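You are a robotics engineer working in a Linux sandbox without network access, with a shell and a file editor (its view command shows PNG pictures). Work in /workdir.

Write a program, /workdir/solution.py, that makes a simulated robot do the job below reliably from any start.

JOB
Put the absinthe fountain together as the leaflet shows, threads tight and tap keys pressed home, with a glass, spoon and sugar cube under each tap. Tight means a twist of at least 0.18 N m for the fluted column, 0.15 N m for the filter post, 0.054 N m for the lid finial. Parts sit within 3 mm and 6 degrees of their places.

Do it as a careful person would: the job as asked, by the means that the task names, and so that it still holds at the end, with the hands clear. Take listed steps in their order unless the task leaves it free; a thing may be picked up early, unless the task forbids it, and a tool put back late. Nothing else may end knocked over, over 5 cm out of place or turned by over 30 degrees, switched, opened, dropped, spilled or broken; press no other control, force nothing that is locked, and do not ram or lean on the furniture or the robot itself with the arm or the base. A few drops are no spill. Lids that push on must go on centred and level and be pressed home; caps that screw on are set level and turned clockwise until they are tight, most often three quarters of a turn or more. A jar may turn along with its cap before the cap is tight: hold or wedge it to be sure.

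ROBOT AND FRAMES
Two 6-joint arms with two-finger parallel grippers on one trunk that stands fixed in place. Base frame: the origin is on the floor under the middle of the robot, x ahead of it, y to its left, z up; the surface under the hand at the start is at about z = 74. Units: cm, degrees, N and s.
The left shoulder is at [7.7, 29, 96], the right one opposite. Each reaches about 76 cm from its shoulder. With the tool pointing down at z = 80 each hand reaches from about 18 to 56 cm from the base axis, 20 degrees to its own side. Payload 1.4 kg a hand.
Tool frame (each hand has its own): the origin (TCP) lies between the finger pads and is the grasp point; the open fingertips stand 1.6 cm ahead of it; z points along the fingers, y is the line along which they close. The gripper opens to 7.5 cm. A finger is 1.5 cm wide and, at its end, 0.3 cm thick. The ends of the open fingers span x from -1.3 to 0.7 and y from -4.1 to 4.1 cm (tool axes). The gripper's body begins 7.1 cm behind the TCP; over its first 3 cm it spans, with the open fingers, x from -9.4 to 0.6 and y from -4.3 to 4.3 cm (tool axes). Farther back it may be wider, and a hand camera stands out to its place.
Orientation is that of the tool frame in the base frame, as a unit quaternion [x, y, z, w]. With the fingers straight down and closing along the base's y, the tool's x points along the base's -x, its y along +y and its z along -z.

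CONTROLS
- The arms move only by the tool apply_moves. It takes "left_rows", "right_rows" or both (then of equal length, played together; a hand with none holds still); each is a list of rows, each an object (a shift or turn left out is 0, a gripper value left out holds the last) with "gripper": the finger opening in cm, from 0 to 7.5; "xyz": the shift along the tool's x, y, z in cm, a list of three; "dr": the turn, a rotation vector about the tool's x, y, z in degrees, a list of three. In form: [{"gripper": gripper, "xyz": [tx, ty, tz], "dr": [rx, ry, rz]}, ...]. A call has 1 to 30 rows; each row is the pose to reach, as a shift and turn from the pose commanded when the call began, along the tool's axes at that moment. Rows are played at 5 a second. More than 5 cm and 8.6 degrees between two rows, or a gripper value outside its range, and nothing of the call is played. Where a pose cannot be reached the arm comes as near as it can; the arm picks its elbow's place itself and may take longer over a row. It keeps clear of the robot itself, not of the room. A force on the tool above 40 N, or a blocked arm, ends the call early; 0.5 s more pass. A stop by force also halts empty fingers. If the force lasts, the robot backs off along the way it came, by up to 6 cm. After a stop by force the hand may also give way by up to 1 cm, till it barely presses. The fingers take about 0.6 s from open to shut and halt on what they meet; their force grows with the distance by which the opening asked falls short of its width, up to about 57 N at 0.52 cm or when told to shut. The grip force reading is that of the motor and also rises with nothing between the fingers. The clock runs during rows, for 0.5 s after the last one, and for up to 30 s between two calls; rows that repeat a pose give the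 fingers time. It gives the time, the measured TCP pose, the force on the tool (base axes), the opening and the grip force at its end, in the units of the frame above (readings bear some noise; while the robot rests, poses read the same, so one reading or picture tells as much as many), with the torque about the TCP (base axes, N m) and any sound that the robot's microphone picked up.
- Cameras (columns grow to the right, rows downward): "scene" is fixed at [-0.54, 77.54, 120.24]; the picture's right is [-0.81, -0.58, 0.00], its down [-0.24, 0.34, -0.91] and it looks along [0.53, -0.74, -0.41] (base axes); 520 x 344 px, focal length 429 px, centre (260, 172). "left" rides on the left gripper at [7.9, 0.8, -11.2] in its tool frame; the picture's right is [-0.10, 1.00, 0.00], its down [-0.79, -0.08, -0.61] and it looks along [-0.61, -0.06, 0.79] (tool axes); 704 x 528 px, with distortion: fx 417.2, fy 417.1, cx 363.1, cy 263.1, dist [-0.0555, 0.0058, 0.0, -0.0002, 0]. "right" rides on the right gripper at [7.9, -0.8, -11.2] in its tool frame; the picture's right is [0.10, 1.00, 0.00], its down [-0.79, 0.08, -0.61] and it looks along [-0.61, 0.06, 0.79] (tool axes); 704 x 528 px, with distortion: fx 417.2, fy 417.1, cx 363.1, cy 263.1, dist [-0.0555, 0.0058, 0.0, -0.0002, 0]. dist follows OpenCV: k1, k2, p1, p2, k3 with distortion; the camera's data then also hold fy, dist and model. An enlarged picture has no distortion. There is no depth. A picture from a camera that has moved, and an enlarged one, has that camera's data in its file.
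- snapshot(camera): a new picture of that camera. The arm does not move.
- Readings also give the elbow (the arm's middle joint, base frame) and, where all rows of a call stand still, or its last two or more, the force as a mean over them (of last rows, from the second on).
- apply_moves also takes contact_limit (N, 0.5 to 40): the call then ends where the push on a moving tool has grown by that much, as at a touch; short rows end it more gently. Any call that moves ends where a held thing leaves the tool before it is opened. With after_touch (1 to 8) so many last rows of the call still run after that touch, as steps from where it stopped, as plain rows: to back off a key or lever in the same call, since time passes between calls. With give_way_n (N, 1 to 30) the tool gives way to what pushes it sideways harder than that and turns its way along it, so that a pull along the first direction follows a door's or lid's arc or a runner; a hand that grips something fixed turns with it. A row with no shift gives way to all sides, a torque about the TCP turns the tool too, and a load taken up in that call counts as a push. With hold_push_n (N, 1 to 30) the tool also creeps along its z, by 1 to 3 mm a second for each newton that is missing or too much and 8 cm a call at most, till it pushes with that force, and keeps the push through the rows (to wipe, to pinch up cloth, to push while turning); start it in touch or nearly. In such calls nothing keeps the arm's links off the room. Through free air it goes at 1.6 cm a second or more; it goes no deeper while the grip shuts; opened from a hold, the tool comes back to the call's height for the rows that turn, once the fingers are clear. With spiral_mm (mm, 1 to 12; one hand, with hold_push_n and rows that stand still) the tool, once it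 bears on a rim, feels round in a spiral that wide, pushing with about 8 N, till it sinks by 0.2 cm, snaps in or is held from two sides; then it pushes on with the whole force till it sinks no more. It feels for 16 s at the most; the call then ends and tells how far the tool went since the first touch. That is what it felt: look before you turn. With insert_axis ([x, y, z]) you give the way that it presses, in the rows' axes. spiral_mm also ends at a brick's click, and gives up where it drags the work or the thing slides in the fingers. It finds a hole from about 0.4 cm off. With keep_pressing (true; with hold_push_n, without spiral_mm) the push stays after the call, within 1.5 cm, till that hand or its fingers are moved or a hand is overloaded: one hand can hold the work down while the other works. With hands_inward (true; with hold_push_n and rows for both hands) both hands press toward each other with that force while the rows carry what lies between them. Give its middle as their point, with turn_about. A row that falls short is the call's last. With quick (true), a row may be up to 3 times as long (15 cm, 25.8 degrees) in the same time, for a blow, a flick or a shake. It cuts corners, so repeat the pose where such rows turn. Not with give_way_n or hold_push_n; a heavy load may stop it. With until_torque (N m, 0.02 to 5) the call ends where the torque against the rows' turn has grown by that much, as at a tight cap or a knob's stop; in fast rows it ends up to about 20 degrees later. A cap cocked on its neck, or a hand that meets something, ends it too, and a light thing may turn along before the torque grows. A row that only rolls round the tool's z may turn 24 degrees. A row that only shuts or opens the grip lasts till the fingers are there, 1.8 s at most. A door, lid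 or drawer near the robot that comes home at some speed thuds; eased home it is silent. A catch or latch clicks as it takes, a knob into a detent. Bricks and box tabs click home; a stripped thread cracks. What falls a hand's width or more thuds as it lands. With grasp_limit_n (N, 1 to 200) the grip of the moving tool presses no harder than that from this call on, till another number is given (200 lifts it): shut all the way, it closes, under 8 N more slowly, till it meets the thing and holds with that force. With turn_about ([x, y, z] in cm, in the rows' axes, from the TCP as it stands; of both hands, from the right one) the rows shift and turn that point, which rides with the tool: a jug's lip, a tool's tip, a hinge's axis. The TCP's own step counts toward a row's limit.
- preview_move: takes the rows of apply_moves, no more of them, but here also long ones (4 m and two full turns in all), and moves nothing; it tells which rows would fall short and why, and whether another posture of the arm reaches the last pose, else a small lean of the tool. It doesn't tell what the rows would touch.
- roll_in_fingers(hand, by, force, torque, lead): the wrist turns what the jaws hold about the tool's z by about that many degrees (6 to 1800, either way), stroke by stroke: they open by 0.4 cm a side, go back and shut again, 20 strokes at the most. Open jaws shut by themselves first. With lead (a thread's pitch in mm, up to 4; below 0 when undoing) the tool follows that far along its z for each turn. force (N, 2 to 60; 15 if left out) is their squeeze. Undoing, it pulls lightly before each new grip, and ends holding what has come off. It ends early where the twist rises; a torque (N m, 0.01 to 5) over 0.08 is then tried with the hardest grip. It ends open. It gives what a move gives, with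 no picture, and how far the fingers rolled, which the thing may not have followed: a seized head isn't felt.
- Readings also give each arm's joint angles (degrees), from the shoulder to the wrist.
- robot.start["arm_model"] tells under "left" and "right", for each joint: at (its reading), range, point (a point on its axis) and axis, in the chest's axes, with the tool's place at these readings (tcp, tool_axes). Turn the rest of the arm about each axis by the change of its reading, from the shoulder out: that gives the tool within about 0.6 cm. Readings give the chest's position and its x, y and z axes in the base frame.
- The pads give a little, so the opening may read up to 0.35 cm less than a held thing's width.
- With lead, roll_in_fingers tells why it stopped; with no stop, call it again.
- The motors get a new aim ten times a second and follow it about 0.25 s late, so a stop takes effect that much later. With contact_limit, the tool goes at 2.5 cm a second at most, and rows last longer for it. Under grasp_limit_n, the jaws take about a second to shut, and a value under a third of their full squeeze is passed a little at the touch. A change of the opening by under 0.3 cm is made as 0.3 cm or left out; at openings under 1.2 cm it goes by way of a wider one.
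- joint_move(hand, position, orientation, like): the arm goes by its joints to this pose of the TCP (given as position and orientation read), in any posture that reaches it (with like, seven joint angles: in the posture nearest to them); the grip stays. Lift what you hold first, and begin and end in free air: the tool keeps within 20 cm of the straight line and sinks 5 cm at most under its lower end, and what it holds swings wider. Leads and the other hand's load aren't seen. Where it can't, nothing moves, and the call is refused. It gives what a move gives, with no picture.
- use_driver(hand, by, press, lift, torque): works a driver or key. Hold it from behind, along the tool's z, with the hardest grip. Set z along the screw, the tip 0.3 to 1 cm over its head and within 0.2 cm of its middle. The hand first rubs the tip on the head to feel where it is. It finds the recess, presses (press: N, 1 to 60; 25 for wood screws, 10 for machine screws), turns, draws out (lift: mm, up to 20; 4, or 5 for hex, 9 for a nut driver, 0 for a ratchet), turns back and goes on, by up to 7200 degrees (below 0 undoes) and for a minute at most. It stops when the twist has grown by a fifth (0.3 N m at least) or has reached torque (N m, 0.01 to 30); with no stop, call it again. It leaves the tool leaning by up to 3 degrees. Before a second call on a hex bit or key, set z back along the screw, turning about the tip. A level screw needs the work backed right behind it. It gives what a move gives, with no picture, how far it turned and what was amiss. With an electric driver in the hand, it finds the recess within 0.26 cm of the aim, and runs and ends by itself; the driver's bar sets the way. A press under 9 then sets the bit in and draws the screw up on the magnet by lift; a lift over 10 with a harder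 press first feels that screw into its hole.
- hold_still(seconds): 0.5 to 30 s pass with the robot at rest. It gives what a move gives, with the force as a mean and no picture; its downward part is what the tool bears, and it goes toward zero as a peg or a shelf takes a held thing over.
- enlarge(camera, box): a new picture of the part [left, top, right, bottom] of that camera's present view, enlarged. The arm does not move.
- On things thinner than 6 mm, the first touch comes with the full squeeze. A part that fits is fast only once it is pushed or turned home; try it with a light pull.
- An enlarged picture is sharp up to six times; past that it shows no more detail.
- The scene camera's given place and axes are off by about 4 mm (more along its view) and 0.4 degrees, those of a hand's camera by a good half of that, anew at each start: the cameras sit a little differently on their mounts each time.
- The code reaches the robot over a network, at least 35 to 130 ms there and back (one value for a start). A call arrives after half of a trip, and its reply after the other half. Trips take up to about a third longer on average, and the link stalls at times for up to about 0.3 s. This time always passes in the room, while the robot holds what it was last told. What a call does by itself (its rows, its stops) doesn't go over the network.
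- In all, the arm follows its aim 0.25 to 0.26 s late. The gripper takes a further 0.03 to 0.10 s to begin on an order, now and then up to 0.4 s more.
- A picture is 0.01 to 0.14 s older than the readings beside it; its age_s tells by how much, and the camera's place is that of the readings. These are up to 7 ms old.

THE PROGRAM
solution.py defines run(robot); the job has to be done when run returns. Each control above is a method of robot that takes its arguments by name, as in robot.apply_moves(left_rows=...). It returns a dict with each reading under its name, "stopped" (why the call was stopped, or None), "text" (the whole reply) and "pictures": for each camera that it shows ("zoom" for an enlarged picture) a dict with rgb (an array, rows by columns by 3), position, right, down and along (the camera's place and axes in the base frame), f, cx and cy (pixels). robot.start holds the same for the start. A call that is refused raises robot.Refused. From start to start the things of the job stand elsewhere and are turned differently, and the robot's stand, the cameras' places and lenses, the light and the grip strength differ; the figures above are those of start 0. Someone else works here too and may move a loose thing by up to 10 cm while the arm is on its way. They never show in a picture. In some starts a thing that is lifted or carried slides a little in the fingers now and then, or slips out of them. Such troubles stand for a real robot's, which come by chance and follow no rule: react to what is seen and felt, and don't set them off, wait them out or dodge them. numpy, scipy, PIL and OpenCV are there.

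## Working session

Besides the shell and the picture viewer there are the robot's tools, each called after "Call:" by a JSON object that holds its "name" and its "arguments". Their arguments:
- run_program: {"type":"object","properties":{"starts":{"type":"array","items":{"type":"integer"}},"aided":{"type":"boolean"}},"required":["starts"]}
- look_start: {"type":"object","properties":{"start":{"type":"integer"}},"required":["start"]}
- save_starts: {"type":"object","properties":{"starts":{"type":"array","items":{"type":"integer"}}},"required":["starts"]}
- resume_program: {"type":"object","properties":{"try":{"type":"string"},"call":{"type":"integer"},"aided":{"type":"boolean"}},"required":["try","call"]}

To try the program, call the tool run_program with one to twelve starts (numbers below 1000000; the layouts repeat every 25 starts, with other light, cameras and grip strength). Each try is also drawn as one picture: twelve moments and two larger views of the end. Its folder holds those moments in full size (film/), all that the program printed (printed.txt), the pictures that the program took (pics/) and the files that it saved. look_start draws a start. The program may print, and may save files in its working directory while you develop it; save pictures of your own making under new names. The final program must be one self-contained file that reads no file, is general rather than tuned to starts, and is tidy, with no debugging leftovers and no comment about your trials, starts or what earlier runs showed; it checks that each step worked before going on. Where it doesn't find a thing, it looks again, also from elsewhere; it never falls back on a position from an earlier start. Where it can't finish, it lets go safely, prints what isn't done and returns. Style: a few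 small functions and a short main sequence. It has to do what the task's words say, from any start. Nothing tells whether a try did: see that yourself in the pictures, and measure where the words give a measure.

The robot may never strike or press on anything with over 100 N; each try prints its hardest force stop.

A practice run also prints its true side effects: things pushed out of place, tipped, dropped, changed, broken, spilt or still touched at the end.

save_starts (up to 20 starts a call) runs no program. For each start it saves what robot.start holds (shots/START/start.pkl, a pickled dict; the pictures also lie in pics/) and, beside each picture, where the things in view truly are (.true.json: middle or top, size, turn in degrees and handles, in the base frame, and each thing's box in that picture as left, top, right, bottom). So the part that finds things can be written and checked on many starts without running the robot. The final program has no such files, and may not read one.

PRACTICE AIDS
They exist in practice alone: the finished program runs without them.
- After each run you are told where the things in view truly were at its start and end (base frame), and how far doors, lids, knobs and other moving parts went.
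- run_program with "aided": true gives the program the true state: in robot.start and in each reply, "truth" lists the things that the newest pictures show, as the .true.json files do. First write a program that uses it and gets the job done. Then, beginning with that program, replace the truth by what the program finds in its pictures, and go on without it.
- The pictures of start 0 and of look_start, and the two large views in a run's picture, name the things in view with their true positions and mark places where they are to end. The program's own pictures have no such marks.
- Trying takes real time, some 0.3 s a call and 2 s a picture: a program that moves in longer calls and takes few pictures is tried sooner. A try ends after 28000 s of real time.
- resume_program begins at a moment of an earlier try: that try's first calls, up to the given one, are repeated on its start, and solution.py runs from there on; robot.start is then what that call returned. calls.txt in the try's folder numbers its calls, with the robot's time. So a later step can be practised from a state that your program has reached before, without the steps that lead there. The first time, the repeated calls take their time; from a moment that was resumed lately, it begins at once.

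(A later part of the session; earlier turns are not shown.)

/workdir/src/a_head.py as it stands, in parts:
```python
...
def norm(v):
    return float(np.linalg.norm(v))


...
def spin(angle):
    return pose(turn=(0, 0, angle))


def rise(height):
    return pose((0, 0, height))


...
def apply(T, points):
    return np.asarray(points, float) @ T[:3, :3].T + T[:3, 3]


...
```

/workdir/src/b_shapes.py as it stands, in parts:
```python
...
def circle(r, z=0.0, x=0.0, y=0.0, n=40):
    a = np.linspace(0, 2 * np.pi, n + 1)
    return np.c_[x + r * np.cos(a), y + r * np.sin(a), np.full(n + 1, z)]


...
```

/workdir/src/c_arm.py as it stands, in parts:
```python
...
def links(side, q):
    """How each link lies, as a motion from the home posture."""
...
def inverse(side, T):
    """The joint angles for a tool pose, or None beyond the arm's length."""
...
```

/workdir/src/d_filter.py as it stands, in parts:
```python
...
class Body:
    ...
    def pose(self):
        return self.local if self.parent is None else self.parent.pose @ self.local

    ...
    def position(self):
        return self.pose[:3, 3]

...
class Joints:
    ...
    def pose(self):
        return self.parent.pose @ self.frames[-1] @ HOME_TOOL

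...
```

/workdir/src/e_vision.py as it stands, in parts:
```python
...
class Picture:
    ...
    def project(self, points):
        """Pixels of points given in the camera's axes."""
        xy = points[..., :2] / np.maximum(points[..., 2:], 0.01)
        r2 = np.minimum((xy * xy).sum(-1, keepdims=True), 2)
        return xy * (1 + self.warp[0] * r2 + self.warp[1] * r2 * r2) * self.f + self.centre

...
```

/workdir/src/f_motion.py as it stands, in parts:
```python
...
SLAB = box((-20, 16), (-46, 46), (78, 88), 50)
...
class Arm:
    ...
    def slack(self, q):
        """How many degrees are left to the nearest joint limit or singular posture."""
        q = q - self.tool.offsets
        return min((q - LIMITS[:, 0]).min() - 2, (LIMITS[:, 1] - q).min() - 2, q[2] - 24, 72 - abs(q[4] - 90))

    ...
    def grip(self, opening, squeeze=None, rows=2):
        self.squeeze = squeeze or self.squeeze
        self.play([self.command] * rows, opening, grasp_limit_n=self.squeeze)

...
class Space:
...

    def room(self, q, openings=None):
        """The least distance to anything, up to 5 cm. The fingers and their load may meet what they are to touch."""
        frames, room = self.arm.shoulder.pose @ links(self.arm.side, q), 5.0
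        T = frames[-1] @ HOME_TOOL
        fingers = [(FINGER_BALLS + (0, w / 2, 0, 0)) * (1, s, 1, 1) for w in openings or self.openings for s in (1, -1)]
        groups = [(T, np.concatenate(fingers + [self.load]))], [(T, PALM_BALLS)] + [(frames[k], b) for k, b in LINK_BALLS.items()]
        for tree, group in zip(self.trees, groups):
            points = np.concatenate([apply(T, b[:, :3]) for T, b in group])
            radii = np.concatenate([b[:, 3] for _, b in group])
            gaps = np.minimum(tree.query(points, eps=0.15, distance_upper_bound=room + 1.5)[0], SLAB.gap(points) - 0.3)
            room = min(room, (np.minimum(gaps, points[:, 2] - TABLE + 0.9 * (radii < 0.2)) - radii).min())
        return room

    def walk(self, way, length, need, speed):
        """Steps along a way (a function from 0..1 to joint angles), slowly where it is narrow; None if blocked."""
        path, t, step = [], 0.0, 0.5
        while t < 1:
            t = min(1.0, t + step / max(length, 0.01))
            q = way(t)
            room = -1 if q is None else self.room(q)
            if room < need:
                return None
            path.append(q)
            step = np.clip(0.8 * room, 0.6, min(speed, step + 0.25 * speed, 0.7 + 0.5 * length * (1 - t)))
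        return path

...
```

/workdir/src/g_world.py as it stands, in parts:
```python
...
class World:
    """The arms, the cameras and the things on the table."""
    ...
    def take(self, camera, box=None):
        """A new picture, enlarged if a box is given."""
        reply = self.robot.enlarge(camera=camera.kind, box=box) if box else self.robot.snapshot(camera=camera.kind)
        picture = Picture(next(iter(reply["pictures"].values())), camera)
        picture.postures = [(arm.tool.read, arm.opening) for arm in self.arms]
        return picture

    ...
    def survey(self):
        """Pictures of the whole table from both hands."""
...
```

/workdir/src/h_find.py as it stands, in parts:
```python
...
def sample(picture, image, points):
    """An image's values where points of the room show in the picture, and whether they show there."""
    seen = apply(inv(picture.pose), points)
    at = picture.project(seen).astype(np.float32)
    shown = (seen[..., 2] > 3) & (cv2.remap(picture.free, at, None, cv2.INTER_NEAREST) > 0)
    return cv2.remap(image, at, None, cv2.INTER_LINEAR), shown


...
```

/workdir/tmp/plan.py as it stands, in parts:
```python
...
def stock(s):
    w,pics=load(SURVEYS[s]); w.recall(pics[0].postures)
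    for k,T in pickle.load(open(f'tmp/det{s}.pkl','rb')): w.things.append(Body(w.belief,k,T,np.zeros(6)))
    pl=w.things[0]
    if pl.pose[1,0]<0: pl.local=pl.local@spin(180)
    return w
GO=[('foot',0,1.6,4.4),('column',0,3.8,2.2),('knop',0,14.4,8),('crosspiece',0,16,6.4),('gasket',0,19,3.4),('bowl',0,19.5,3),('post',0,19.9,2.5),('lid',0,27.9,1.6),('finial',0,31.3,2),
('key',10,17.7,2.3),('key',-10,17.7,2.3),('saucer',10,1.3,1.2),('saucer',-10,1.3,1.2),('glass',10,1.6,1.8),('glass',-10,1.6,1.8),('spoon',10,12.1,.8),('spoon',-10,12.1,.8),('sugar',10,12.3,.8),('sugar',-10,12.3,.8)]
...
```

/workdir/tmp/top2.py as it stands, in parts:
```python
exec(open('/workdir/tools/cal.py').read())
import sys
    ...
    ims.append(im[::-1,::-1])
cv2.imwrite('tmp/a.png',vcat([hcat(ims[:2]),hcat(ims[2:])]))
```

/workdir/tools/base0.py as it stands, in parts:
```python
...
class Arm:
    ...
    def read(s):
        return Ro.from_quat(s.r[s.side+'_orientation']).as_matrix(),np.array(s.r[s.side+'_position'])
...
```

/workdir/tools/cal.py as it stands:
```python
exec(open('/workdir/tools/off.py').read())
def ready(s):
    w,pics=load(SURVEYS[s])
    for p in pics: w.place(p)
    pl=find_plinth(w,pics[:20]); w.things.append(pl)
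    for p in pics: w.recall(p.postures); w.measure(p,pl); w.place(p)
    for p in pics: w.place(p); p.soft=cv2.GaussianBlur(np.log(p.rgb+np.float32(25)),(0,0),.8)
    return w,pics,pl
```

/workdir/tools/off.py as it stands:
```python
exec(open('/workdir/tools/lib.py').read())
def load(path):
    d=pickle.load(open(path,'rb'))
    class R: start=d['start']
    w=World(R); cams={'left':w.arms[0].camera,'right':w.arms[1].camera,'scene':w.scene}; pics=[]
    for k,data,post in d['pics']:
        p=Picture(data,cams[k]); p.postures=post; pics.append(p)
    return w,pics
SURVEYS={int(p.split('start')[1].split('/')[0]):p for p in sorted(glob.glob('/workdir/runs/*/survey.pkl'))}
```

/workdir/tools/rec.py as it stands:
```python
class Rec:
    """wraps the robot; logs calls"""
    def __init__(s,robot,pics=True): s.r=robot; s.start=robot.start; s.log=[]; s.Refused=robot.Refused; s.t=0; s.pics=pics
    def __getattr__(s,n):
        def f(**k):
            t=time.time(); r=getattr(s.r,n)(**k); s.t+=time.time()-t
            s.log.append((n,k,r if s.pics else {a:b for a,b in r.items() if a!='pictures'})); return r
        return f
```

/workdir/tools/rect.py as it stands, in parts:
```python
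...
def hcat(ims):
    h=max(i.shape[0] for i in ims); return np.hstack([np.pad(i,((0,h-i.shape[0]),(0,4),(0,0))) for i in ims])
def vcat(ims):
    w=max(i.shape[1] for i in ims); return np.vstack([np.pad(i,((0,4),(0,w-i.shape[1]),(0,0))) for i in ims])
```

```bash
cd /workdir
python3 - <<'E'
s=open('src/f_motion.py').read()
a=s.index('    def room(self'); b=s.index('    def walk(self')
s=s[:a]+'''    def room(self, q, openings=None):
        """The least distance to anything, up to 5 cm. The fingers and their load may meet what they are to touch."""
        frames = self.arm.shoulder.pose @ links(self.arm.side, q)
        T, widths = frames[-1] @ HOME_TOOL, openings or self.openings
        fingers = np.concatenate([(FINGER_BALLS + (0, w / 2, 0, 0)) * (1, s, 1, 1) for w in widths for s in (1, -1)])
        room = min(5.0, 0.3 + 5 * (apply(T, fingers[:, :3])[:, 2].min() - TABLE))
        groups = [(T, fingers), (T, self.load)], [(T, PALM_BALLS)] + [(frames[k], b) for k, b in LINK_BALLS.items()]
        for tree, group, table in zip(self.trees, groups, (TABLE - 1.2, TABLE)):
            points = np.concatenate([apply(T, b[:, :3]) for T, b in group])
            gaps = np.minimum(tree.query(points, eps=0.15, distance_upper_bound=max(room, 0) + 1.5)[0], SLAB.gap(points) - 0.3)
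            room = min(room, (np.minimum(gaps, points[:, 2] - table) - np.concatenate([b[:, 3] for _, b in group])).min())
        return room

'''+s[b:]
open('src/f_motion.py','w').write(s)
E
cat > tools/why.py <<'E'
def why(w,arm,T,opening,spared=()):
    q=inverse(arm.side,inv(arm.shoulder.pose)@T)
    if q is None: return 'far'
    if arm.slack(q)<=0: return 'limit %s'%q.round()
    frames=arm.shoulder.pose@links(arm.side,q); X=frames[-1]@HOME_TOOL
    f=np.concatenate([(FINGER_BALLS+(0,opening/2,0,0))*(1,s,1,1) for s in (1,-1)]); out=[]
    for name,Y,b in [('finger',X,f),('palm',X,PALM_BALLS)]+[('link%d'%k,frames[k],b) for k,b in LINK_BALLS.items()]:
        p=apply(Y,b[:,:3])
        gs=[(t.kind,cKDTree(apply(t.pose,t.shape.cloud)).query(p)[0]-b[:,3]) for t in w.things if not(name=='finger' and t in spared)]
        gs+=[('slab',SLAB.gap(p)-.3-b[:,3]),('table',.3+5*(p[:,2]-TABLE) if name=='finger' else p[:,2]-TABLE-b[:,3])]
        out+=[(g.min(),name,k,b[g.argmin(),:3]) for k,g in gs]
    return '; '.join('%.2f %s-%s %s'%(g,n,k,p.round(1)) for g,n,k,p in sorted(out,key=lambda x:x[0])[:2])
E
cat > tmp/why1.py <<'E'
import sys; __name__='x'
exec(open('/workdir/tmp/plan.py').read()); exec(open('/workdir/tools/why.py').read())
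w=stock(0); pl=w.things[0]; done=[]; base=pl
for k,x,z,lift in GO:
    th=[t for t in w.things if t.kind==k and t not in done]; th=max(th,key=lambda t:t.position[1]*np.sign(x))
    goal=pl.pose@pose((x,0,z))@spin(90*(k=='spoon')); h=HOLDS[k]
    if x: base=min([t for t in done if t.kind=={'key':'crosspiece','glass':'saucer','spoon':'glass','sugar':'spoon'}.get(k)] or [pl],key=lambda t:norm(t.position-goal[:3,3]))
    if k in('post','saucer','glass','spoon','sugar','key') and x<=0:
        arm=w.arms[1]
        for p in h.pitches[:4]:
            g=h.grip(p,180 if k=='spoon' else -90)
            if k=='post': g=spin(35)@g
            print(k,p,why(w,arm,goal@g,min(7.5,h.width+1),[th,base]),'|',why(w,arm,rise(lift)@goal@g,h.width,[th,base]))
    th.local=goal; done.append(th); base=th
E
python3 tmp/why1.py
```

```text
post 40 2.32 palm-bowl [ 1.  -0.3 -6.2]; 4.71 finger-column [0.8 1.8 1.6] | 4.48 palm-bowl [ 1.  -0.3 -6.2]; 7.00 finger-column [0.8 1.3 1.6]
post 35 2.18 palm-bowl [ 1.  -0.3 -6.2]; 4.71 finger-column [ 0.8 -1.8  1.6] | 4.11 palm-bowl [ 1.  -0.3 -6.2]; 7.00 finger-column [0.8 1.3 1.6]
post 48 far | far
post 56 far | far
key 0 3.16 finger-bowl [-3.2  3.  -3.5]; 3.88 finger-lid [-7.8  3.6 -4.9] | 3.51 finger-bowl [-0.3  2.6 -3.5]; 3.97 palm-bowl [-1.8  4.3 -6.2]
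key 10 2.82 finger-bowl [-3.2  3.  -3.5]; 2.90 finger-lid [-7.8  3.6 -4.9] | 3.35 finger-bowl [-0.3  2.6 -3.5]; 3.43 finger-lid [-5.3  3.2 -4.8]
key -10 limit [ 44.  43. 121. -87. 132.  -9.] | 3.64 finger-bowl [-1.8  2.6 -3.5]; 4.17 palm-bowl [-1.8  4.3 -6.2]
key 20 2.18 finger-lid [-7.4  3.6 -4.9]; 2.27 palm-lid [-6.6  4.3 -6.2] | 2.83 palm-lid [-5.2  4.3 -6.2]; 2.90 finger-lid [-5.3  3.2 -4.8]
saucer 42 -1.19 link3-bowl [36.3  0.7 21.6]; 0.09 palm-crosspiece [-9.4  0.3 -8.2] | -1.27 link3-bowl [36.3  0.7 21.6]; -0.32 palm-crosspiece [-9.4  0.3 -7.2]
saucer 48 -1.36 link3-bowl [36.3  0.4 23. ]; -0.26 palm-crosspiece [ -9.4  -0.8 -10.5] | -1.32 link3-bowl [35.1  1.5 22.4]; -0.33 palm-crosspiece [-9.4 -0.3 -8.8]
saucer 38 -0.25 link3-bowl [36.3  0.7 21.6]; 0.65 palm-crosspiece [-9.4  0.3 -7.2] | -0.55 link3-bowl [36.3  0.7 21.6]; 0.02 palm-crosspiece [-9.4  0.3 -7.2]
saucer 55 -1.24 link3-bowl [33.9  1.5 22.4]; -0.27 palm-crosspiece [ -7.5   0.3 -10. ] | -1.34 link3-bowl [33.9  1.5 22.4]; -1.19 link3-lid [36.3  2.6 27.3]
glass 15 0.61 palm-stand [  8.7   2.  -10.2]; 1.43 palm-table [ 10.4  -2.  -11.9] | 1.34 finger-bowl [-9.3  5.  -5.6]; 2.01 palm-bowl [-9.4  4.3 -6.2]
glass 20 1.13 finger-bowl [-9.3  5.4 -5.6]; 1.64 finger-crosspiece [-7.8  3.2 -4.8] | 0.84 finger-bowl [-9.3  5.  -5.6]; 1.45 palm-bowl [-9.4  4.3 -6.2]
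glass 10 -0.36 palm-stand [  8.7   2.  -10.2]; 0.18 palm-table [ 10.4  -2.  -11.9] | 1.19 palm-stand [  8.7   2.  -10.2]; 1.95 finger-bowl [-9.3  5.  -5.6]
glass 25 0.75 finger-bowl [-9.3  5.4 -5.6]; 0.88 finger-crosspiece [-7.8  3.2 -4.8] | 0.47 finger-bowl [-9.3  5.  -5.6]; 1.02 palm-bowl [-9.4  4.3 -6.2]
spoon 45 2.44 palm-bowl [-9.4  4.3 -6.2]; 3.02 finger-bowl [-9.3  3.4 -5.6] | 2.50 palm-bowl [-9.4  4.3 -6.2]; 3.42 finger-bowl [-9.3  2.9 -5.6]
spoon 38 3.49 palm-bowl [-9.4  4.3 -6.2]; 3.90 finger-bowl [-9.3  3.4 -5.6] | 3.55 palm-bowl [-9.4  4.3 -6.2]; 4.29 finger-bowl [-9.3  2.9 -5.6]
spoon 52 1.57 palm-bowl [-9.4  4.3 -6.2]; 2.24 link3-lid [36.3  0.7 21.6] | 1.59 palm-bowl [-9.4  4.3 -6.2]; 2.69 finger-bowl [-9.3  2.9 -5.6]
spoon 60 0.51 link3-lid [36.3  0.7 21.6]; 0.76 link3-bowl [36.3  0.7 21.6] | 0.80 palm-bowl [-9.4  4.3 -6.2]; 1.18 link3-lid [36.3  0.7 21.6]
sugar 42 -0.12 finger-key [-4.9 -1.4 -3.5]; -0.04 finger-crosspiece [-3.7  1.6 -2.3] | -0.06 finger-key [-4.9 -0.8 -3.5]; 0.01 finger-crosspiece [-3.3  0.8 -1.7]
sugar 36 0.20 finger-crosspiece [-3.3  1.3 -1.7]; 0.37 finger-key [-4.9  1.4 -3.5] | 0.03 finger-crosspiece [-2.9  0.8 -1.3]; 0.11 finger-key [-3.7  1.1 -2.3]
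sugar 48 -0.09 finger-key [-4.9  1.4 -3.5]; 0.14 finger-crosspiece [-3.   2.2 -2.4] | 0.01 finger-key [-3.7 -1.1 -2.3]; 0.04 finger-crosspiece [-2.3  0.8 -1.3]
sugar 55 -0.03 finger-key [-3.7 -1.4 -4.8]; 0.02 finger-crosspiece [-3.   2.5 -3.1] | -0.10 finger-key [-2.4  0.8 -3.5]; -0.01 finger-crosspiece [-3.  -0.8 -2.5]
```

```bash
cd /workdir; cat > solution.py <<'E'
exec(open('/workdir/tools/lib.py').read()); exec(open('/workdir/tools/rec.py').read())
def run(robot):
    t=time.time(); robot=Rec(robot); w=World(robot)
    pics=w.survey(); pics.append(w.take(w.scene))
    data=[list(r['pictures'].values())[0] for n,k,r in robot.log if n=='snapshot']
    pickle.dump(dict(start=robot.start,pics=[(p.camera.kind,d,p.postures) for p,d in zip(pics,data)]),open('survey.pkl','wb'))
E
```

```text
(no output)
```

Call:
{"name": "run_program", "arguments": {"starts": [2,3,5,7,10,11,12,14,16,18,19]}}

```text
start 2: the program ran to its end; ended at 79 s after 47 calls; force stops 0; side effects: none; picture: runs/016_start2/film.png
truly, at the start (base frame, cm): marble plinth middle [49.0, 2.0, 76.5], turned -90.0 degrees; bell foot middle [39.1, 22.1, 75.1], turned -3.0 degrees; green knop middle [30.5, 12.4, 74.8], turned -57.0 degrees; tap crosspiece middle [29.4, -6.8, 75.5], turned -102.0 degrees; rubber gasket middle [36.9, -3.0, 75.6], turned -84.0 degrees; fountain bowl middle [63.5, 29.4, 78.5], turned 107.0 degrees; domed lid middle [43.0, 32.7, 76.2], turned -86.0 degrees; pewter saucer middle [46.0, -22.0, 74.7], turned -33.0 degrees; absinthe glass middle [63.0, -1.4, 79.2], turned 75.0 degrees; slotted spoon middle [30.7, -27.1, 75.6], turned -89.0 degrees; sugar cube middle [59.1, -14.1, 74.7], turned -16.0 degrees; pewter saucer middle [63.3, -20.2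, 74.7], turned -87.0 degrees; absinthe glass middle [59.9, -31.1, 79.2], turned 143.0 degrees; slotted spoon middle [36.1, -27.1, 75.6], turned -89.0 degrees; sugar cube middle [57.9, 14.6, 74.7], turned -135.0 degrees; fluted column middle [28.5, 34.4, 84.6], turned -86.0 degrees
truly, at the end (base frame, cm): marble plinth middle [49.0, 2.0, 76.5], turned -90.0 degrees; bell foot middle [39.1, 22.1, 75.1], turned -3.0 degrees; green knop middle [30.5, 12.4, 74.8], turned -57.0 degrees; tap crosspiece middle [29.4, -6.8, 75.5], turned -102.0 degrees; rubber gasket middle [36.9, -3.0, 75.6], turned -84.0 degrees; fountain bowl middle [63.5, 29.4, 78.5], turned 107.0 degrees; domed lid middle [43.0, 32.7, 76.2], turned -86.0 degrees; pewter saucer middle [46.0, -22.0, 74.7], turned -33.0 degrees; absinthe glass middle [63.0, -1.4, 79.2], turned 75.0 degrees; slotted spoon middle [30.7, -27.1, 75.6], turned -89.0 degrees; sugar cube middle [59.1, -14.1, 74.7], turned -16.0 degrees; pewter saucer middle [63.3, -20.2, 74.7], turned -87.0 degrees; absinthe glass middle [59.9, -31.1, 79.2], turned 143.0 degrees; slotted spoon middle [36.1, -27.1, 75.6], turned -89.0 degrees; sugar cube middle [57.9, 14.6, 74.7], turned -135.0 degrees; fluted column middle [28.5, 34.4, 84.6], turned -86.0 degrees

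start 3: the program ran to its end; ended at 79 s after 47 calls; force stops 0; side effects: none; picture: runs/016_start3/film.png
truly, at the start (base frame, cm): marble plinth middle [48.2, -2.8, 76.5], turned -84.0 degrees; bell foot middle [46.9, 18.9, 75.1], turned 115.0 degrees; green knop middle [37.3, 8.5, 74.8], turned 140.0 degrees; tap crosspiece middle [31.0, -3.0, 75.5], turned -90.0 degrees; rubber gasket middle [36.9, -10.0, 75.6], turned -86.0 degrees; fountain bowl middle [58.2, 22.5, 78.5], turned 175.0 degrees; domed lid middle [42.3, 30.0, 76.2], turned -173.0 degrees; pewter saucer middle [45.2, -38.7, 74.7], turned -1.0 degrees; absinthe glass middle [61.9, -31.1, 79.2], turned 45.0 degrees; slotted spoon middle [28.6, -35.5, 75.6], turned -90.0 degrees; sugar cube middle [38.1, -21.0, 74.7], turned -87.0 degrees; pewter saucer middle [48.4, -23.5, 74.7], turned -174.0 degrees; absinthe glass middle [62.3, -9.1, 79.2], turned -130.0 degrees; slotted spoon middle [34.0, -35.5, 75.6], turned -90.0 degrees; sugar cube middle [66.8, -17.3, 74.7], turned -28.0 degrees; fluted column middle [30.6, 30.5, 84.6], turned -94.0 degrees
truly, at the end (base frame, cm): marble plinth middle [48.2, -2.8, 76.5], turned -84.0 degrees; bell foot middle [46.9, 18.9, 75.1], turned 115.0 degrees; green knop middle [37.3, 8.5, 74.8], turned 140.0 degrees; tap crosspiece middle [31.0, -3.0, 75.5], turned -90.0 degrees; rubber gasket middle [36.9, -10.0, 75.6], turned -86.0 degrees; fountain bowl middle [58.2, 22.5, 78.5], turned 175.0 degrees; domed lid middle [42.3, 30.0, 76.2], turned -173.0 degrees; pewter saucer middle [45.2, -38.7, 74.7], turned -1.0 degrees; absinthe glass middle [61.9, -31.1, 79.2], turned 45.0 degrees; slotted spoon middle [28.6, -35.5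, 75.6], turned -90.0 degrees; sugar cube middle [38.1, -21.0, 74.7], turned -87.0 degrees; pewter saucer middle [48.4, -23.5, 74.7], turned -174.0 degrees; absinthe glass middle [62.3, -9.1, 79.2], turned -130.0 degrees; slotted spoon middle [34.0, -35.5, 75.6], turned -90.0 degrees; sugar cube middle [66.8, -17.3, 74.7], turned -28.0 degrees; fluted column middle [30.6, 30.5, 84.6], turned -94.0 degrees

start 5: the program ran to its end; ended at 79 s after 47 calls; force stops 0; side effects: none; picture: runs/016_start5/film.png
truly, at the start (base frame, cm): marble plinth middle [44.0, 2.0, 76.5], turned -90.0 degrees; bell foot middle [40.3, 22.7, 75.1], turned -113.0 degrees; green knop middle [55.3, 4.7, 74.8], turned 110.0 degrees; tap crosspiece middle [24.7, 3.5, 75.5], turned -94.0 degrees; rubber gasket middle [30.7, -6.1, 75.6], turned -94.0 degrees; fountain bowl middle [65.8, 20.7, 78.5], turned -166.0 degrees; domed lid middle [39.2, 37.9, 76.2], turned -41.0 degrees; pewter saucer middle [46.6, -20.7, 74.7], turned -38.0 degrees; absinthe glass middle [58.4, -12.5, 79.2], turned -63.0 degrees; slotted spoon middle [24.9, -27.5, 75.6], turned -83.0 degrees; sugar cube middle [28.5, -14.6, 74.7], turned -140.0 degrees; pewter saucer middle [43.0, -33.5, 74.7], turned -25.0 degrees; absinthe glass middle [52.8, -34.6, 79.2], turned 8.0 degrees; slotted spoon middle [30.2, -26.8, 75.6], turned -83.0 degrees; sugar cube middle [28.8, 17.6, 74.7], turned -53.0 degrees; fluted column middle [28.1, 37.6, 84.6], turned -94.0 degrees
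truly, at the end (base frame, cm): marble plinth middle [44.0, 2.0, 76.5], turned -90.0 degrees; bell foot middle [40.3, 22.7, 75.1], turned -113.0 degrees; green knop middle [55.3, 4.7, 74.8], turned 110.0 degrees; tap crosspiece middle [24.7, 3.5, 75.5], turned -94.0 degrees; rubber gasket middle [30.7, -6.1, 75.6], turned -94.0 degrees; fountain bowl middle [65.8, 20.7, 78.5], turned -166.0 degrees; domed lid middle [39.2, 37.9, 76.2], turned -41.0 degrees; pewter saucer middle [46.6, -20.7, 74.7], turned -38.0 degrees; absinthe glass middle [58.4, -12.5, 79.2], turned -63.0 degrees; slotted spoon middle [24.9, -27.5, 75.6], turned -83.0 degrees; sugar cube middle [28.5, -14.6, 74.7], turned -140.0 degrees; pewter saucer middle [43.0, -33.5, 74.7], turned -25.0 degrees; absinthe glass middle [52.8, -34.6, 79.2], turned 8.0 degrees; slotted spoon middle [30.2, -26.8, 75.6], turned -83.0 degrees; sugar cube middle [28.8, 17.6, 74.7], turned -53.0 degrees; fluted column middle [28.1, 37.6, 84.6], turned -94.0 degrees

start 7: the program ran to its end; ended at 82 s after 47 calls; force stops 0; side effects: none; picture: runs/016_start7/film.png
truly, at the start (base frame, cm): marble plinth middle [44.0, 7.0, 76.5], turned -90.0 degrees; bell foot middle [60.8, 36.3, 75.1], turned -90.0 degrees; green knop middle [51.3, 38.6, 74.8], turned 38.0 degrees; tap crosspiece middle [23.4, 7.9, 75.5], turned -91.0 degrees; rubber gasket middle [32.0, 4.1, 75.6], turned -119.0 degrees; fountain bowl middle [61.5, 19.5, 78.5], turned -31.0 degrees; domed lid middle [40.4, 35.7, 76.2], turned -68.0 degrees; pewter saucer middle [60.1, 5.9, 74.7], turned 81.0 degrees; absinthe glass middle [60.1, -28.4, 79.2], turned 98.0 degrees; slotted spoon middle [24.8, -22.9, 75.6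], turned -81.0 degrees; sugar cube middle [38.7, -29.8, 74.7], turned -58.0 degrees; pewter saucer middle [39.0, -18.2, 74.7], turned 176.0 degrees; absinthe glass middle [49.6, -22.6, 79.2], turned -160.0 degrees; slotted spoon middle [30.2, -22.1, 75.6], turned -81.0 degrees; sugar cube middle [53.7, -15.5, 74.7], turned -136.0 degrees; fluted column middle [27.6, 38.7, 84.6], turned -89.0 degrees
truly, at the end (base frame, cm): marble plinth middle [44.0, 7.0, 76.5], turned -90.0 degrees; bell foot middle [60.8, 36.3, 75.1], turned -90.0 degrees; green knop middle [51.3, 38.6, 74.8], turned 38.0 degrees; tap crosspiece middle [23.4, 7.9, 75.5], turned -91.0 degrees; rubber gasket middle [32.0, 4.1, 75.6], turned -119.0 degrees; fountain bowl middle [61.5, 19.5, 78.5], turned -31.0 degrees; domed lid middle [40.4, 35.7, 76.2], turned -68.0 degrees; pewter saucer middle [60.1, 5.9, 74.7], turned 81.0 degrees; absinthe glass middle [60.1, -28.4, 79.2], turned 98.0 degrees; slotted spoon middle [24.8, -22.9, 75.6], turned -81.0 degrees; sugar cube middle [38.7, -29.8, 74.7], turned -58.0 degrees; pewter saucer middle [39.0, -18.2, 74.7], turned 176.0 degrees; absinthe glass middle [49.6, -22.6, 79.2], turned -160.0 degrees; slotted spoon middle [30.2, -22.1, 75.6], turned -81.0 degrees; sugar cube middle [53.7, -15.5, 74.7], turned -136.0 degrees; fluted column middle [27.6, 38.7, 84.6], turned -89.0 degrees

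start 10: the program ran to its end; ended at 80 s after 47 calls; force stops 0; side effects: none; picture: runs/016_start10/film.png
truly, at the start (base frame, cm): marble plinth middle [47.4, -1.6, 76.5], turned -86.0 degrees; bell foot middle [52.6, 19.4, 75.1], turned 85.0 degrees; green knop middle [57.8, -5.7, 74.8], turned -76.0 degrees; tap crosspiece middle [31.6, -4.6, 75.5], turned -92.0 degrees; rubber gasket middle [37.4, -10.3, 75.6], turned -95.0 degrees; fountain bowl middle [64.8, 15.2, 78.5], turned 112.0 degrees; domed lid middle [55.4, 33.0, 76.2], turned 62.0 degrees; pewter saucer middle [43.4, -23.3, 74.7], turned -168.0 degrees; absinthe glass middle [59.4, -17.1, 79.2], turned 66.0 degrees; slotted spoon middle [27.8, -28.3, 75.6], turned -87.0 degrees; sugar cube middle [25.9, 2.0, 74.7], turned 93.0 degrees; pewter saucer middle [43.2, -32.2, 74.7], turned 164.0 degrees; absinthe glass middle [59.8, -39.5, 79.2], turned 158.0 degrees; slotted spoon middle [33.2, -28.0, 75.6], turned -87.0 degrees; sugar cube middle [52.9, -25.1, 74.7], turned -94.0 degrees; fluted column middle [28.3, 30.3, 84.6], turned -81.0 degrees
truly, at the end (base frame, cm): marble plinth middle [47.4, -1.6, 76.5], turned -86.0 degrees; bell foot middle [52.6, 19.4, 75.1], turned 85.0 degrees; green knop middle [57.8, -5.7, 74.8], turned -76.0 degrees; tap crosspiece middle [31.6, -4.6, 75.5], turned -92.0 degrees; rubber gasket middle [37.4, -10.3, 75.6], turned -95.0 degrees; fountain bowl middle [64.8, 15.2, 78.5], turned 112.0 degrees; domed lid middle [55.4, 33.0, 76.2], turned 62.0 degrees; pewter saucer middle [43.4, -23.3, 74.7], turned -168.0 degrees; absinthe glass middle [59.4, -17.1, 79.2], turned 66.0 degrees; slotted spoon middle [27.8, -28.3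, 75.6], turned -87.0 degrees; sugar cube middle [25.9, 2.0, 74.7], turned 93.0 degrees; pewter saucer middle [43.2, -32.2, 74.7], turned 164.0 degrees; absinthe glass middle [59.8, -39.5, 79.2], turned 158.0 degrees; slotted spoon middle [33.2, -28.0, 75.6], turned -87.0 degrees; sugar cube middle [52.9, -25.1, 74.7], turned -94.0 degrees; fluted column middle [28.3, 30.3, 84.6], turned -81.0 degrees

start 11: the program ran to its end; ended at 79 s after 47 calls; force stops 0; side effects: none; picture: runs/016_start11/film.png
truly, at the start (base frame, cm): marble plinth middle [59.3, -3.7, 76.5], turned -94.0 degrees; bell foot middle [52.3, 18.3, 75.1], turned -94.0 degrees; green knop middle [31.2, 6.3, 74.8], turned -70.0 degrees; tap crosspiece middle [33.2, -10.1, 75.5], turned -77.0 degrees; rubber gasket middle [44.9, -10.0, 75.6], turned -69.0 degrees; fountain bowl middle [70.1, 23.4, 78.5], turned 54.0 degrees; domed lid middle [51.6, 31.5, 76.2], turned 2.0 degrees; pewter saucer middle [46.6, -21.7, 74.7], turned 175.0 degrees; absinthe glass middle [52.1, -32.5, 79.2], turned 94.0 degrees; slotted spoon middle [33.9, -33.5, 75.6], turned -86.0 degrees; sugar cube middle [60.2, -44.3, 74.7], turned -53.0 degrees; pewter saucer middle [47.8, -40.6, 74.7], turned -179.0 degrees; absinthe glass middle [63.7, -37.2, 79.2], turned -63.0 degrees; slotted spoon middle [39.2, -33.1, 75.6], turned -86.0 degrees; sugar cube middle [68.9, -8.2, 74.7], turned -125.0 degrees; fluted column middle [36.7, 28.4, 84.6], turned -92.0 degrees
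truly, at the end (base frame, cm): marble plinth middle [59.3, -3.7, 76.5], turned -94.0 degrees; bell foot middle [52.3, 18.3, 75.1], turned -94.0 degrees; green knop middle [31.2, 6.3, 74.8], turned -70.0 degrees; tap crosspiece middle [33.2, -10.1, 75.5], turned -77.0 degrees; rubber gasket middle [44.9, -10.0, 75.6], turned -69.0 degrees; fountain bowl middle [70.1, 23.4, 78.5], turned 54.0 degrees; domed lid middle [51.6, 31.5, 76.2], turned 2.0 degrees; pewter saucer middle [46.6, -21.7, 74.7], turned 175.0 degrees; absinthe glass middle [52.1, -32.5, 79.2], turned 94.0 degrees; slotted spoon middle [33.9, -33.5, 75.6], turned -86.0 degrees; sugar cube middle [60.2, -44.3, 74.7], turned -53.0 degrees; pewter saucer middle [47.8, -40.6, 74.7], turned -179.0 degrees; absinthe glass middle [63.7, -37.2, 79.2], turned -63.0 degrees; slotted spoon middle [39.2, -33.1, 75.6], turned -86.0 degrees; sugar cube middle [68.9, -8.2, 74.7], turned -125.0 degrees; fluted column middle [36.7, 28.4, 84.6], turned -92.0 degrees

start 12: the program ran to its end; ended at 82 s after 46 calls; force stops 0; side effects: none; picture: runs/016_start12/film.png
truly, at the start (base frame, cm): marble plinth middle [49.0, 7.0, 76.5], turned -90.0 degrees; bell foot middle [40.9, 27.9, 75.1], turned -168.0 degrees; green knop middle [54.9, 31.8, 74.8], turned -100.0 degrees; tap crosspiece middle [27.9, 11.2, 75.5], turned 105.0 degrees; rubber gasket middle [37.0, 3.1, 75.6], turned -92.0 degrees; fountain bowl middle [70.2, 21.6, 78.5], turned -151.0 degrees; domed lid middle [53.3, 42.1, 76.2], turned 1.0 degrees; pewter saucer middle [47.8, -13.1, 74.7], turned -102.0 degrees; absinthe glass middle [60.2, -15.4, 79.2], turned -14.0 degrees; slotted spoon middle [30.6, -19.8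, 75.6], turned -73.0 degrees; sugar cube middle [67.3, -1.5, 74.7], turned -16.0 degrees; pewter saucer middle [38.6, -4.8, 74.7], turned -16.0 degrees; absinthe glass middle [63.6, -24.6, 79.2], turned 172.0 degrees; slotted spoon middle [35.8, -18.2, 75.6], turned -73.0 degrees; sugar cube middle [36.6, 12.0, 74.7], turned 141.0 degrees; fluted column middle [30.3, 42.0, 84.6], turned -92.0 degrees
truly, at the end (base frame, cm): marble plinth middle [49.0, 7.0, 76.5], turned -90.0 degrees; bell foot middle [40.9, 27.9, 75.1], turned -168.0 degrees; green knop middle [54.9, 31.8, 74.8], turned -100.0 degrees; tap crosspiece middle [27.9, 11.2, 75.5], turned 105.0 degrees; rubber gasket middle [37.0, 3.1, 75.6], turned -92.0 degrees; fountain bowl middle [70.2, 21.6, 78.5], turned -151.0 degrees; domed lid middle [53.3, 42.1, 76.2], turned 1.0 degrees; pewter saucer middle [47.8, -13.1, 74.7], turned -102.0 degrees; absinthe glass middle [60.2, -15.4, 79.2], turned -14.0 degrees; slotted spoon middle [30.6, -19.8, 75.6], turned -73.0 degrees; sugar cube middle [67.3, -1.5, 74.7], turned -16.0 degrees; pewter saucer middle [38.6, -4.8, 74.7], turned -16.0 degrees; absinthe glass middle [63.6, -24.6, 79.2], turned 172.0 degrees; slotted spoon middle [35.8, -18.2, 75.6], turned -73.0 degrees; sugar cube middle [36.6, 12.0, 74.7], turned 141.0 degrees; fluted column middle [30.3, 42.0, 84.6], turned -92.0 degrees

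start 14: the program ran to its end; ended at 80 s after 47 calls; force stops 0; side effects: none; picture: runs/016_start14/film.png
truly, at the start (base frame, cm): marble plinth middle [41.4, 6.9, 76.5], turned -95.0 degrees; bell foot middle [28.8, 27.2, 75.1], turned -89.0 degrees; green knop middle [49.1, 29.9, 74.8], turned 27.0 degrees; tap crosspiece middle [21.0, 7.0, 75.5], turned -90.0 degrees; rubber gasket middle [30.6, 0.6, 75.6], turned -81.0 degrees; fountain bowl middle [62.0, 22.6, 78.5], turned -81.0 degrees; domed lid middle [33.0, 37.1, 76.2], turned -84.0 degrees; pewter saucer middle [53.5, 6.9, 74.7], turned -163.0 degrees; absinthe glass middle [46.7, -15.7, 79.2], turned 126.0 degrees; slotted spoon middle [18.9, -22.7, 75.6], turned -96.0 degrees; sugar cube middle [26.3, 16.2, 74.7], turned 146.0 degrees; pewter saucer middle [35.7, -25.8, 74.7], turned 83.0 degrees; absinthe glass middle [51.1, -32.7, 79.2], turned -40.0 degrees; slotted spoon middle [24.3, -23.2, 75.6], turned -96.0 degrees; sugar cube middle [28.5, -4.8, 74.7], turned 72.0 degrees; fluted column middle [19.1, 37.3, 84.6], turned -83.0 degrees
truly, at the end (base frame, cm): marble plinth middle [41.4, 6.9, 76.5], turned -95.0 degrees; bell foot middle [28.8, 27.2, 75.1], turned -89.0 degrees; green knop middle [49.1, 29.9, 74.8], turned 27.0 degrees; tap crosspiece middle [21.0, 7.0, 75.5], turned -90.0 degrees; rubber gasket middle [30.6, 0.6, 75.6], turned -81.0 degrees; fountain bowl middle [62.0, 22.6, 78.5], turned -81.0 degrees; domed lid middle [33.0, 37.1, 76.2], turned -84.0 degrees; pewter saucer middle [53.5, 6.9, 74.7], turned -163.0 degrees; absinthe glass middle [46.7, -15.7, 79.2], turned 126.0 degrees; slotted spoon middle [18.9, -22.7, 75.6],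 turned -96.0 degrees; sugar cube middle [26.3, 16.2, 74.7], turned 146.0 degrees; pewter saucer middle [35.7, -25.8, 74.7], turned 83.0 degrees; absinthe glass middle [51.1, -32.7, 79.2], turned -40.0 degrees; slotted spoon middle [24.3, -23.2, 75.6], turned -96.0 degrees; sugar cube middle [28.5, -4.8, 74.7], turned 72.0 degrees; fluted column middle [19.1, 37.3, 84.6], turned -83.0 degrees

start 16: the program ran to its end; ended at 81 s after 47 calls; force stops 0; side effects: none; picture: runs/016_start16/film.png
truly, at the start (base frame, cm): marble plinth middle [44.8, 4.6, 76.5], turned -90.0 degrees; bell foot middle [56.1, 4.7, 75.1], turned 101.0 degrees; green knop middle [21.1, 18.7, 74.8], turned 34.0 degrees; tap crosspiece middle [20.7, 3.6, 75.5], turned 88.0 degrees; rubber gasket middle [27.2, -2.5, 75.6], turned -63.0 degrees; fountain bowl middle [66.0, 20.5, 78.5], turned 13.0 degrees; domed lid middle [38.4, 27.7, 76.2], turned 34.0 degrees; pewter saucer middle [57.8, -10.3, 74.7], turned -7.0 degrees; absinthe glass middle [57.8, -22.4, 79.2], turned 87.0 degrees; slotted spoon middle [26.7, -30.9, 75.6], turned -88.0 degrees; sugar cube middle [33.5, -17.6, 74.7], turned -9.0 degrees; pewter saucer middle [40.6, -17.8, 74.7], turned -53.0 degrees; absinthe glass middle [52.0, -31.6, 79.2], turned -133.0 degrees; slotted spoon middle [32.1, -30.7, 75.6], turned -88.0 degrees; sugar cube middle [57.0, -2.3, 74.7], turned -117.0 degrees; fluted column middle [27.5, 35.8, 84.6], turned -90.0 degrees
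truly, at the end (base frame, cm): marble plinth middle [44.8, 4.6, 76.5], turned -90.0 degrees; bell foot middle [56.1, 4.7, 75.1], turned 101.0 degrees; green knop middle [21.1, 18.7, 74.8], turned 34.0 degrees; tap crosspiece middle [20.7, 3.6, 75.5], turned 88.0 degrees; rubber gasket middle [27.2, -2.5, 75.6], turned -63.0 degrees; fountain bowl middle [66.0, 20.5, 78.5], turned 13.0 degrees; domed lid middle [38.4, 27.7, 76.2], turned 34.0 degrees; pewter saucer middle [57.8, -10.3, 74.7], turned -7.0 degrees; absinthe glass middle [57.8, -22.4, 79.2], turned 87.0 degrees; slotted spoon middle [26.7, -30.9, 75.6], turned -88.0 degrees; sugar cube middle [33.5, -17.6, 74.7], turned -9.0 degrees; pewter saucer middle [40.6, -17.8, 74.7], turned -53.0 degrees; absinthe glass middle [52.0, -31.6, 79.2], turned -133.0 degrees; slotted spoon middle [32.1, -30.7, 75.6], turned -88.0 degrees; sugar cube middle [57.0, -2.3, 74.7], turned -117.0 degrees; fluted column middle [27.5, 35.8, 84.6], turned -90.0 degrees

start 18: the program ran to its end; ended at 81 s after 47 calls; force stops 0; side effects: none; picture: runs/016_start18/film.png
truly, at the start (base frame, cm): marble plinth middle [49.0, 2.0, 76.5], turned -90.0 degrees; bell foot middle [58.3, 26.9, 75.1], turned -59.0 degrees; green knop middle [47.6, -17.3, 74.8], turned -111.0 degrees; tap crosspiece middle [29.4, -6.3, 75.5], turned -94.0 degrees; rubber gasket middle [38.8, -8.1, 75.6], turned -79.0 degrees; fountain bowl middle [75.0, 21.4, 78.5], turned 153.0 degrees; domed lid middle [45.3, 29.8, 76.2], turned 143.0 degrees; pewter saucer middle [55.1, -19.8, 74.7], turned 116.0 degrees; absinthe glass middle [61.4, -10.3, 79.2], turned -172.0 degrees; slotted spoon middle [28.5, -30.0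, 75.6], turned -96.0 degrees; sugar cube middle [42.2, -20.1, 74.7], turned -174.0 degrees; pewter saucer middle [50.2, -34.0, 74.7], turned -41.0 degrees; absinthe glass middle [61.3, -31.2, 79.2], turned -119.0 degrees; slotted spoon middle [33.8, -30.5, 75.6], turned -96.0 degrees; sugar cube middle [62.5, -20.2, 74.7], turned 126.0 degrees; fluted column middle [32.4, 27.8, 84.6], turned -93.0 degrees
truly, at the end (base frame, cm): marble plinth middle [49.0, 2.0, 76.5], turned -90.0 degrees; bell foot middle [58.3, 26.9, 75.1], turned -59.0 degrees; green knop middle [47.6, -17.3, 74.8], turned -111.0 degrees; tap crosspiece middle [29.4, -6.3, 75.5], turned -94.0 degrees; rubber gasket middle [38.8, -8.1, 75.6], turned -79.0 degrees; fountain bowl middle [75.0, 21.4, 78.5], turned 153.0 degrees; domed lid middle [45.3, 29.8, 76.2], turned 143.0 degrees; pewter saucer middle [55.1, -19.8, 74.7], turned 116.0 degrees; absinthe glass middle [61.4, -10.3, 79.2], turned -172.0 degrees; slotted spoon middle [28.5, -30.0, 75.6], turned -96.0 degrees; sugar cube middle [42.2, -20.1, 74.7], turned -174.0 degrees; pewter saucer middle [50.2, -34.0, 74.7], turned -41.0 degrees; absinthe glass middle [61.3, -31.2, 79.2], turned -119.0 degrees; slotted spoon middle [33.8, -30.5, 75.6], turned -96.0 degrees; sugar cube middle [62.5, -20.2, 74.7], turned 126.0 degrees; fluted column middle [32.4, 27.8, 84.6], turned -93.0 degrees

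start 19: the program ran to its end; ended at 80 s after 47 calls; force stops 0; side effects: none; picture: runs/016_start19/film.png
truly, at the start (base frame, cm): marble plinth middle [44.0, -8.0, 76.5], turned -90.0 degrees; bell foot middle [41.5, 11.6, 75.1], turned 5.0 degrees; green knop middle [53.3, -8.6, 74.8], turned -132.0 degrees; tap crosspiece middle [23.8, -6.2, 75.5], turned -84.0 degrees; rubber gasket middle [32.2, -18.8, 75.6], turned -92.0 degrees; fountain bowl middle [58.8, 6.2, 78.5], turned -25.0 degrees; domed lid middle [47.4, 21.9, 76.2], turned 171.0 degrees; pewter saucer middle [55.9, -17.0, 74.7], turned 116.0 degrees; absinthe glass middle [45.0, -34.0, 79.2], turned 96.0 degrees; slotted spoon middle [23.1, -36.0, 75.6], turned -97.0 degrees; sugar cube middle [44.5, -25.9, 74.7], turned -128.0 degrees; pewter saucer middle [38.9, -44.7, 74.7], turned -174.0 degrees; absinthe glass middle [51.7, -44.0, 79.2], turned -178.0 degrees; slotted spoon middle [28.5, -36.7, 75.6], turned -97.0 degrees; sugar cube middle [49.6, -27.0, 74.7], turned -69.0 degrees; fluted column middle [26.3, 24.8, 84.6], turned -66.0 degrees
truly, at the end (base frame, cm): marble plinth middle [44.0, -8.0, 76.5], turned -90.0 degrees; bell foot middle [41.5, 11.6, 75.1], turned 5.0 degrees; green knop middle [53.3, -8.6, 74.8], turned -132.0 degrees; tap crosspiece middle [23.8, -6.2, 75.5], turned -84.0 degrees; rubber gasket middle [32.2, -18.8, 75.6], turned -92.0 degrees; fountain bowl middle [58.8, 6.2, 78.5], turned -25.0 degrees; domed lid middle [47.4, 21.9, 76.2], turned 171.0 degrees; pewter saucer middle [55.9, -17.0, 74.7], turned 116.0 degrees; absinthe glass middle [45.0, -34.0, 79.2], turned 96.0 degrees; slotted spoon middle [23.1, -36.0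, 75.6], turned -97.0 degrees; sugar cube middle [44.5, -25.9, 74.7], turned -128.0 degrees; pewter saucer middle [38.9, -44.7, 74.7], turned -174.0 degrees; absinthe glass middle [51.7, -44.0, 79.2], turned -178.0 degrees; slotted spoon middle [28.5, -36.7, 75.6], turned -97.0 degrees; fluted column middle [26.3, 24.8, 84.6], turned -66.0 degrees; filter post middle [26.2, 10.1, 75.2], turned -131.0 degrees
```

```bash
cd /workdir; export OMP_NUM_THREADS=1 OPENBLAS_NUM_THREADS=1; (python3 tmp/det.py 2 3 5 7 10 11 12 14 16 18 19 1 4 6 8 13 34 42 > tmp/det.txt 2>&1 &) ; cat > tmp/slab.py <<'E'
exec(open('/workdir/tools/cal.py').read())
w,pics,pl=ready(4); pics=pics[:20]; ims=[]
for i,p in enumerate(pics):
    ok=sample(p,p.free,np.array([[[15,y,80.] for y in range(-45,46,5)]]))[1][0]
    if ok.sum()>=4:
        im=bgr(p,.55,2.2)
        for x,z,c in((16,88,(0,0,255)),(15,80,(0,255,0)),(15,74,(255,0,0))):
            P=np.array([[x,y,z] for y in np.arange(-46,46,2.)]); seen=apply(inv(p.pose),P)
            for u in p.project(seen[seen[:,2]>3]): cv2.circle(im,tuple((u*.55).astype(int)),1,c,-1)
        cv2.putText(im,'%d %s'%(i,p.pose[:3,3].round()),(3,14),0,.45,(0,255,255)); ims.append(im)
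print(len(ims)); cv2.imwrite('tmp/a.png',vcat([hcat(ims[:3]),hcat(ims[3:6])]))
E
python3 tmp/slab.py
```

```text
10
```

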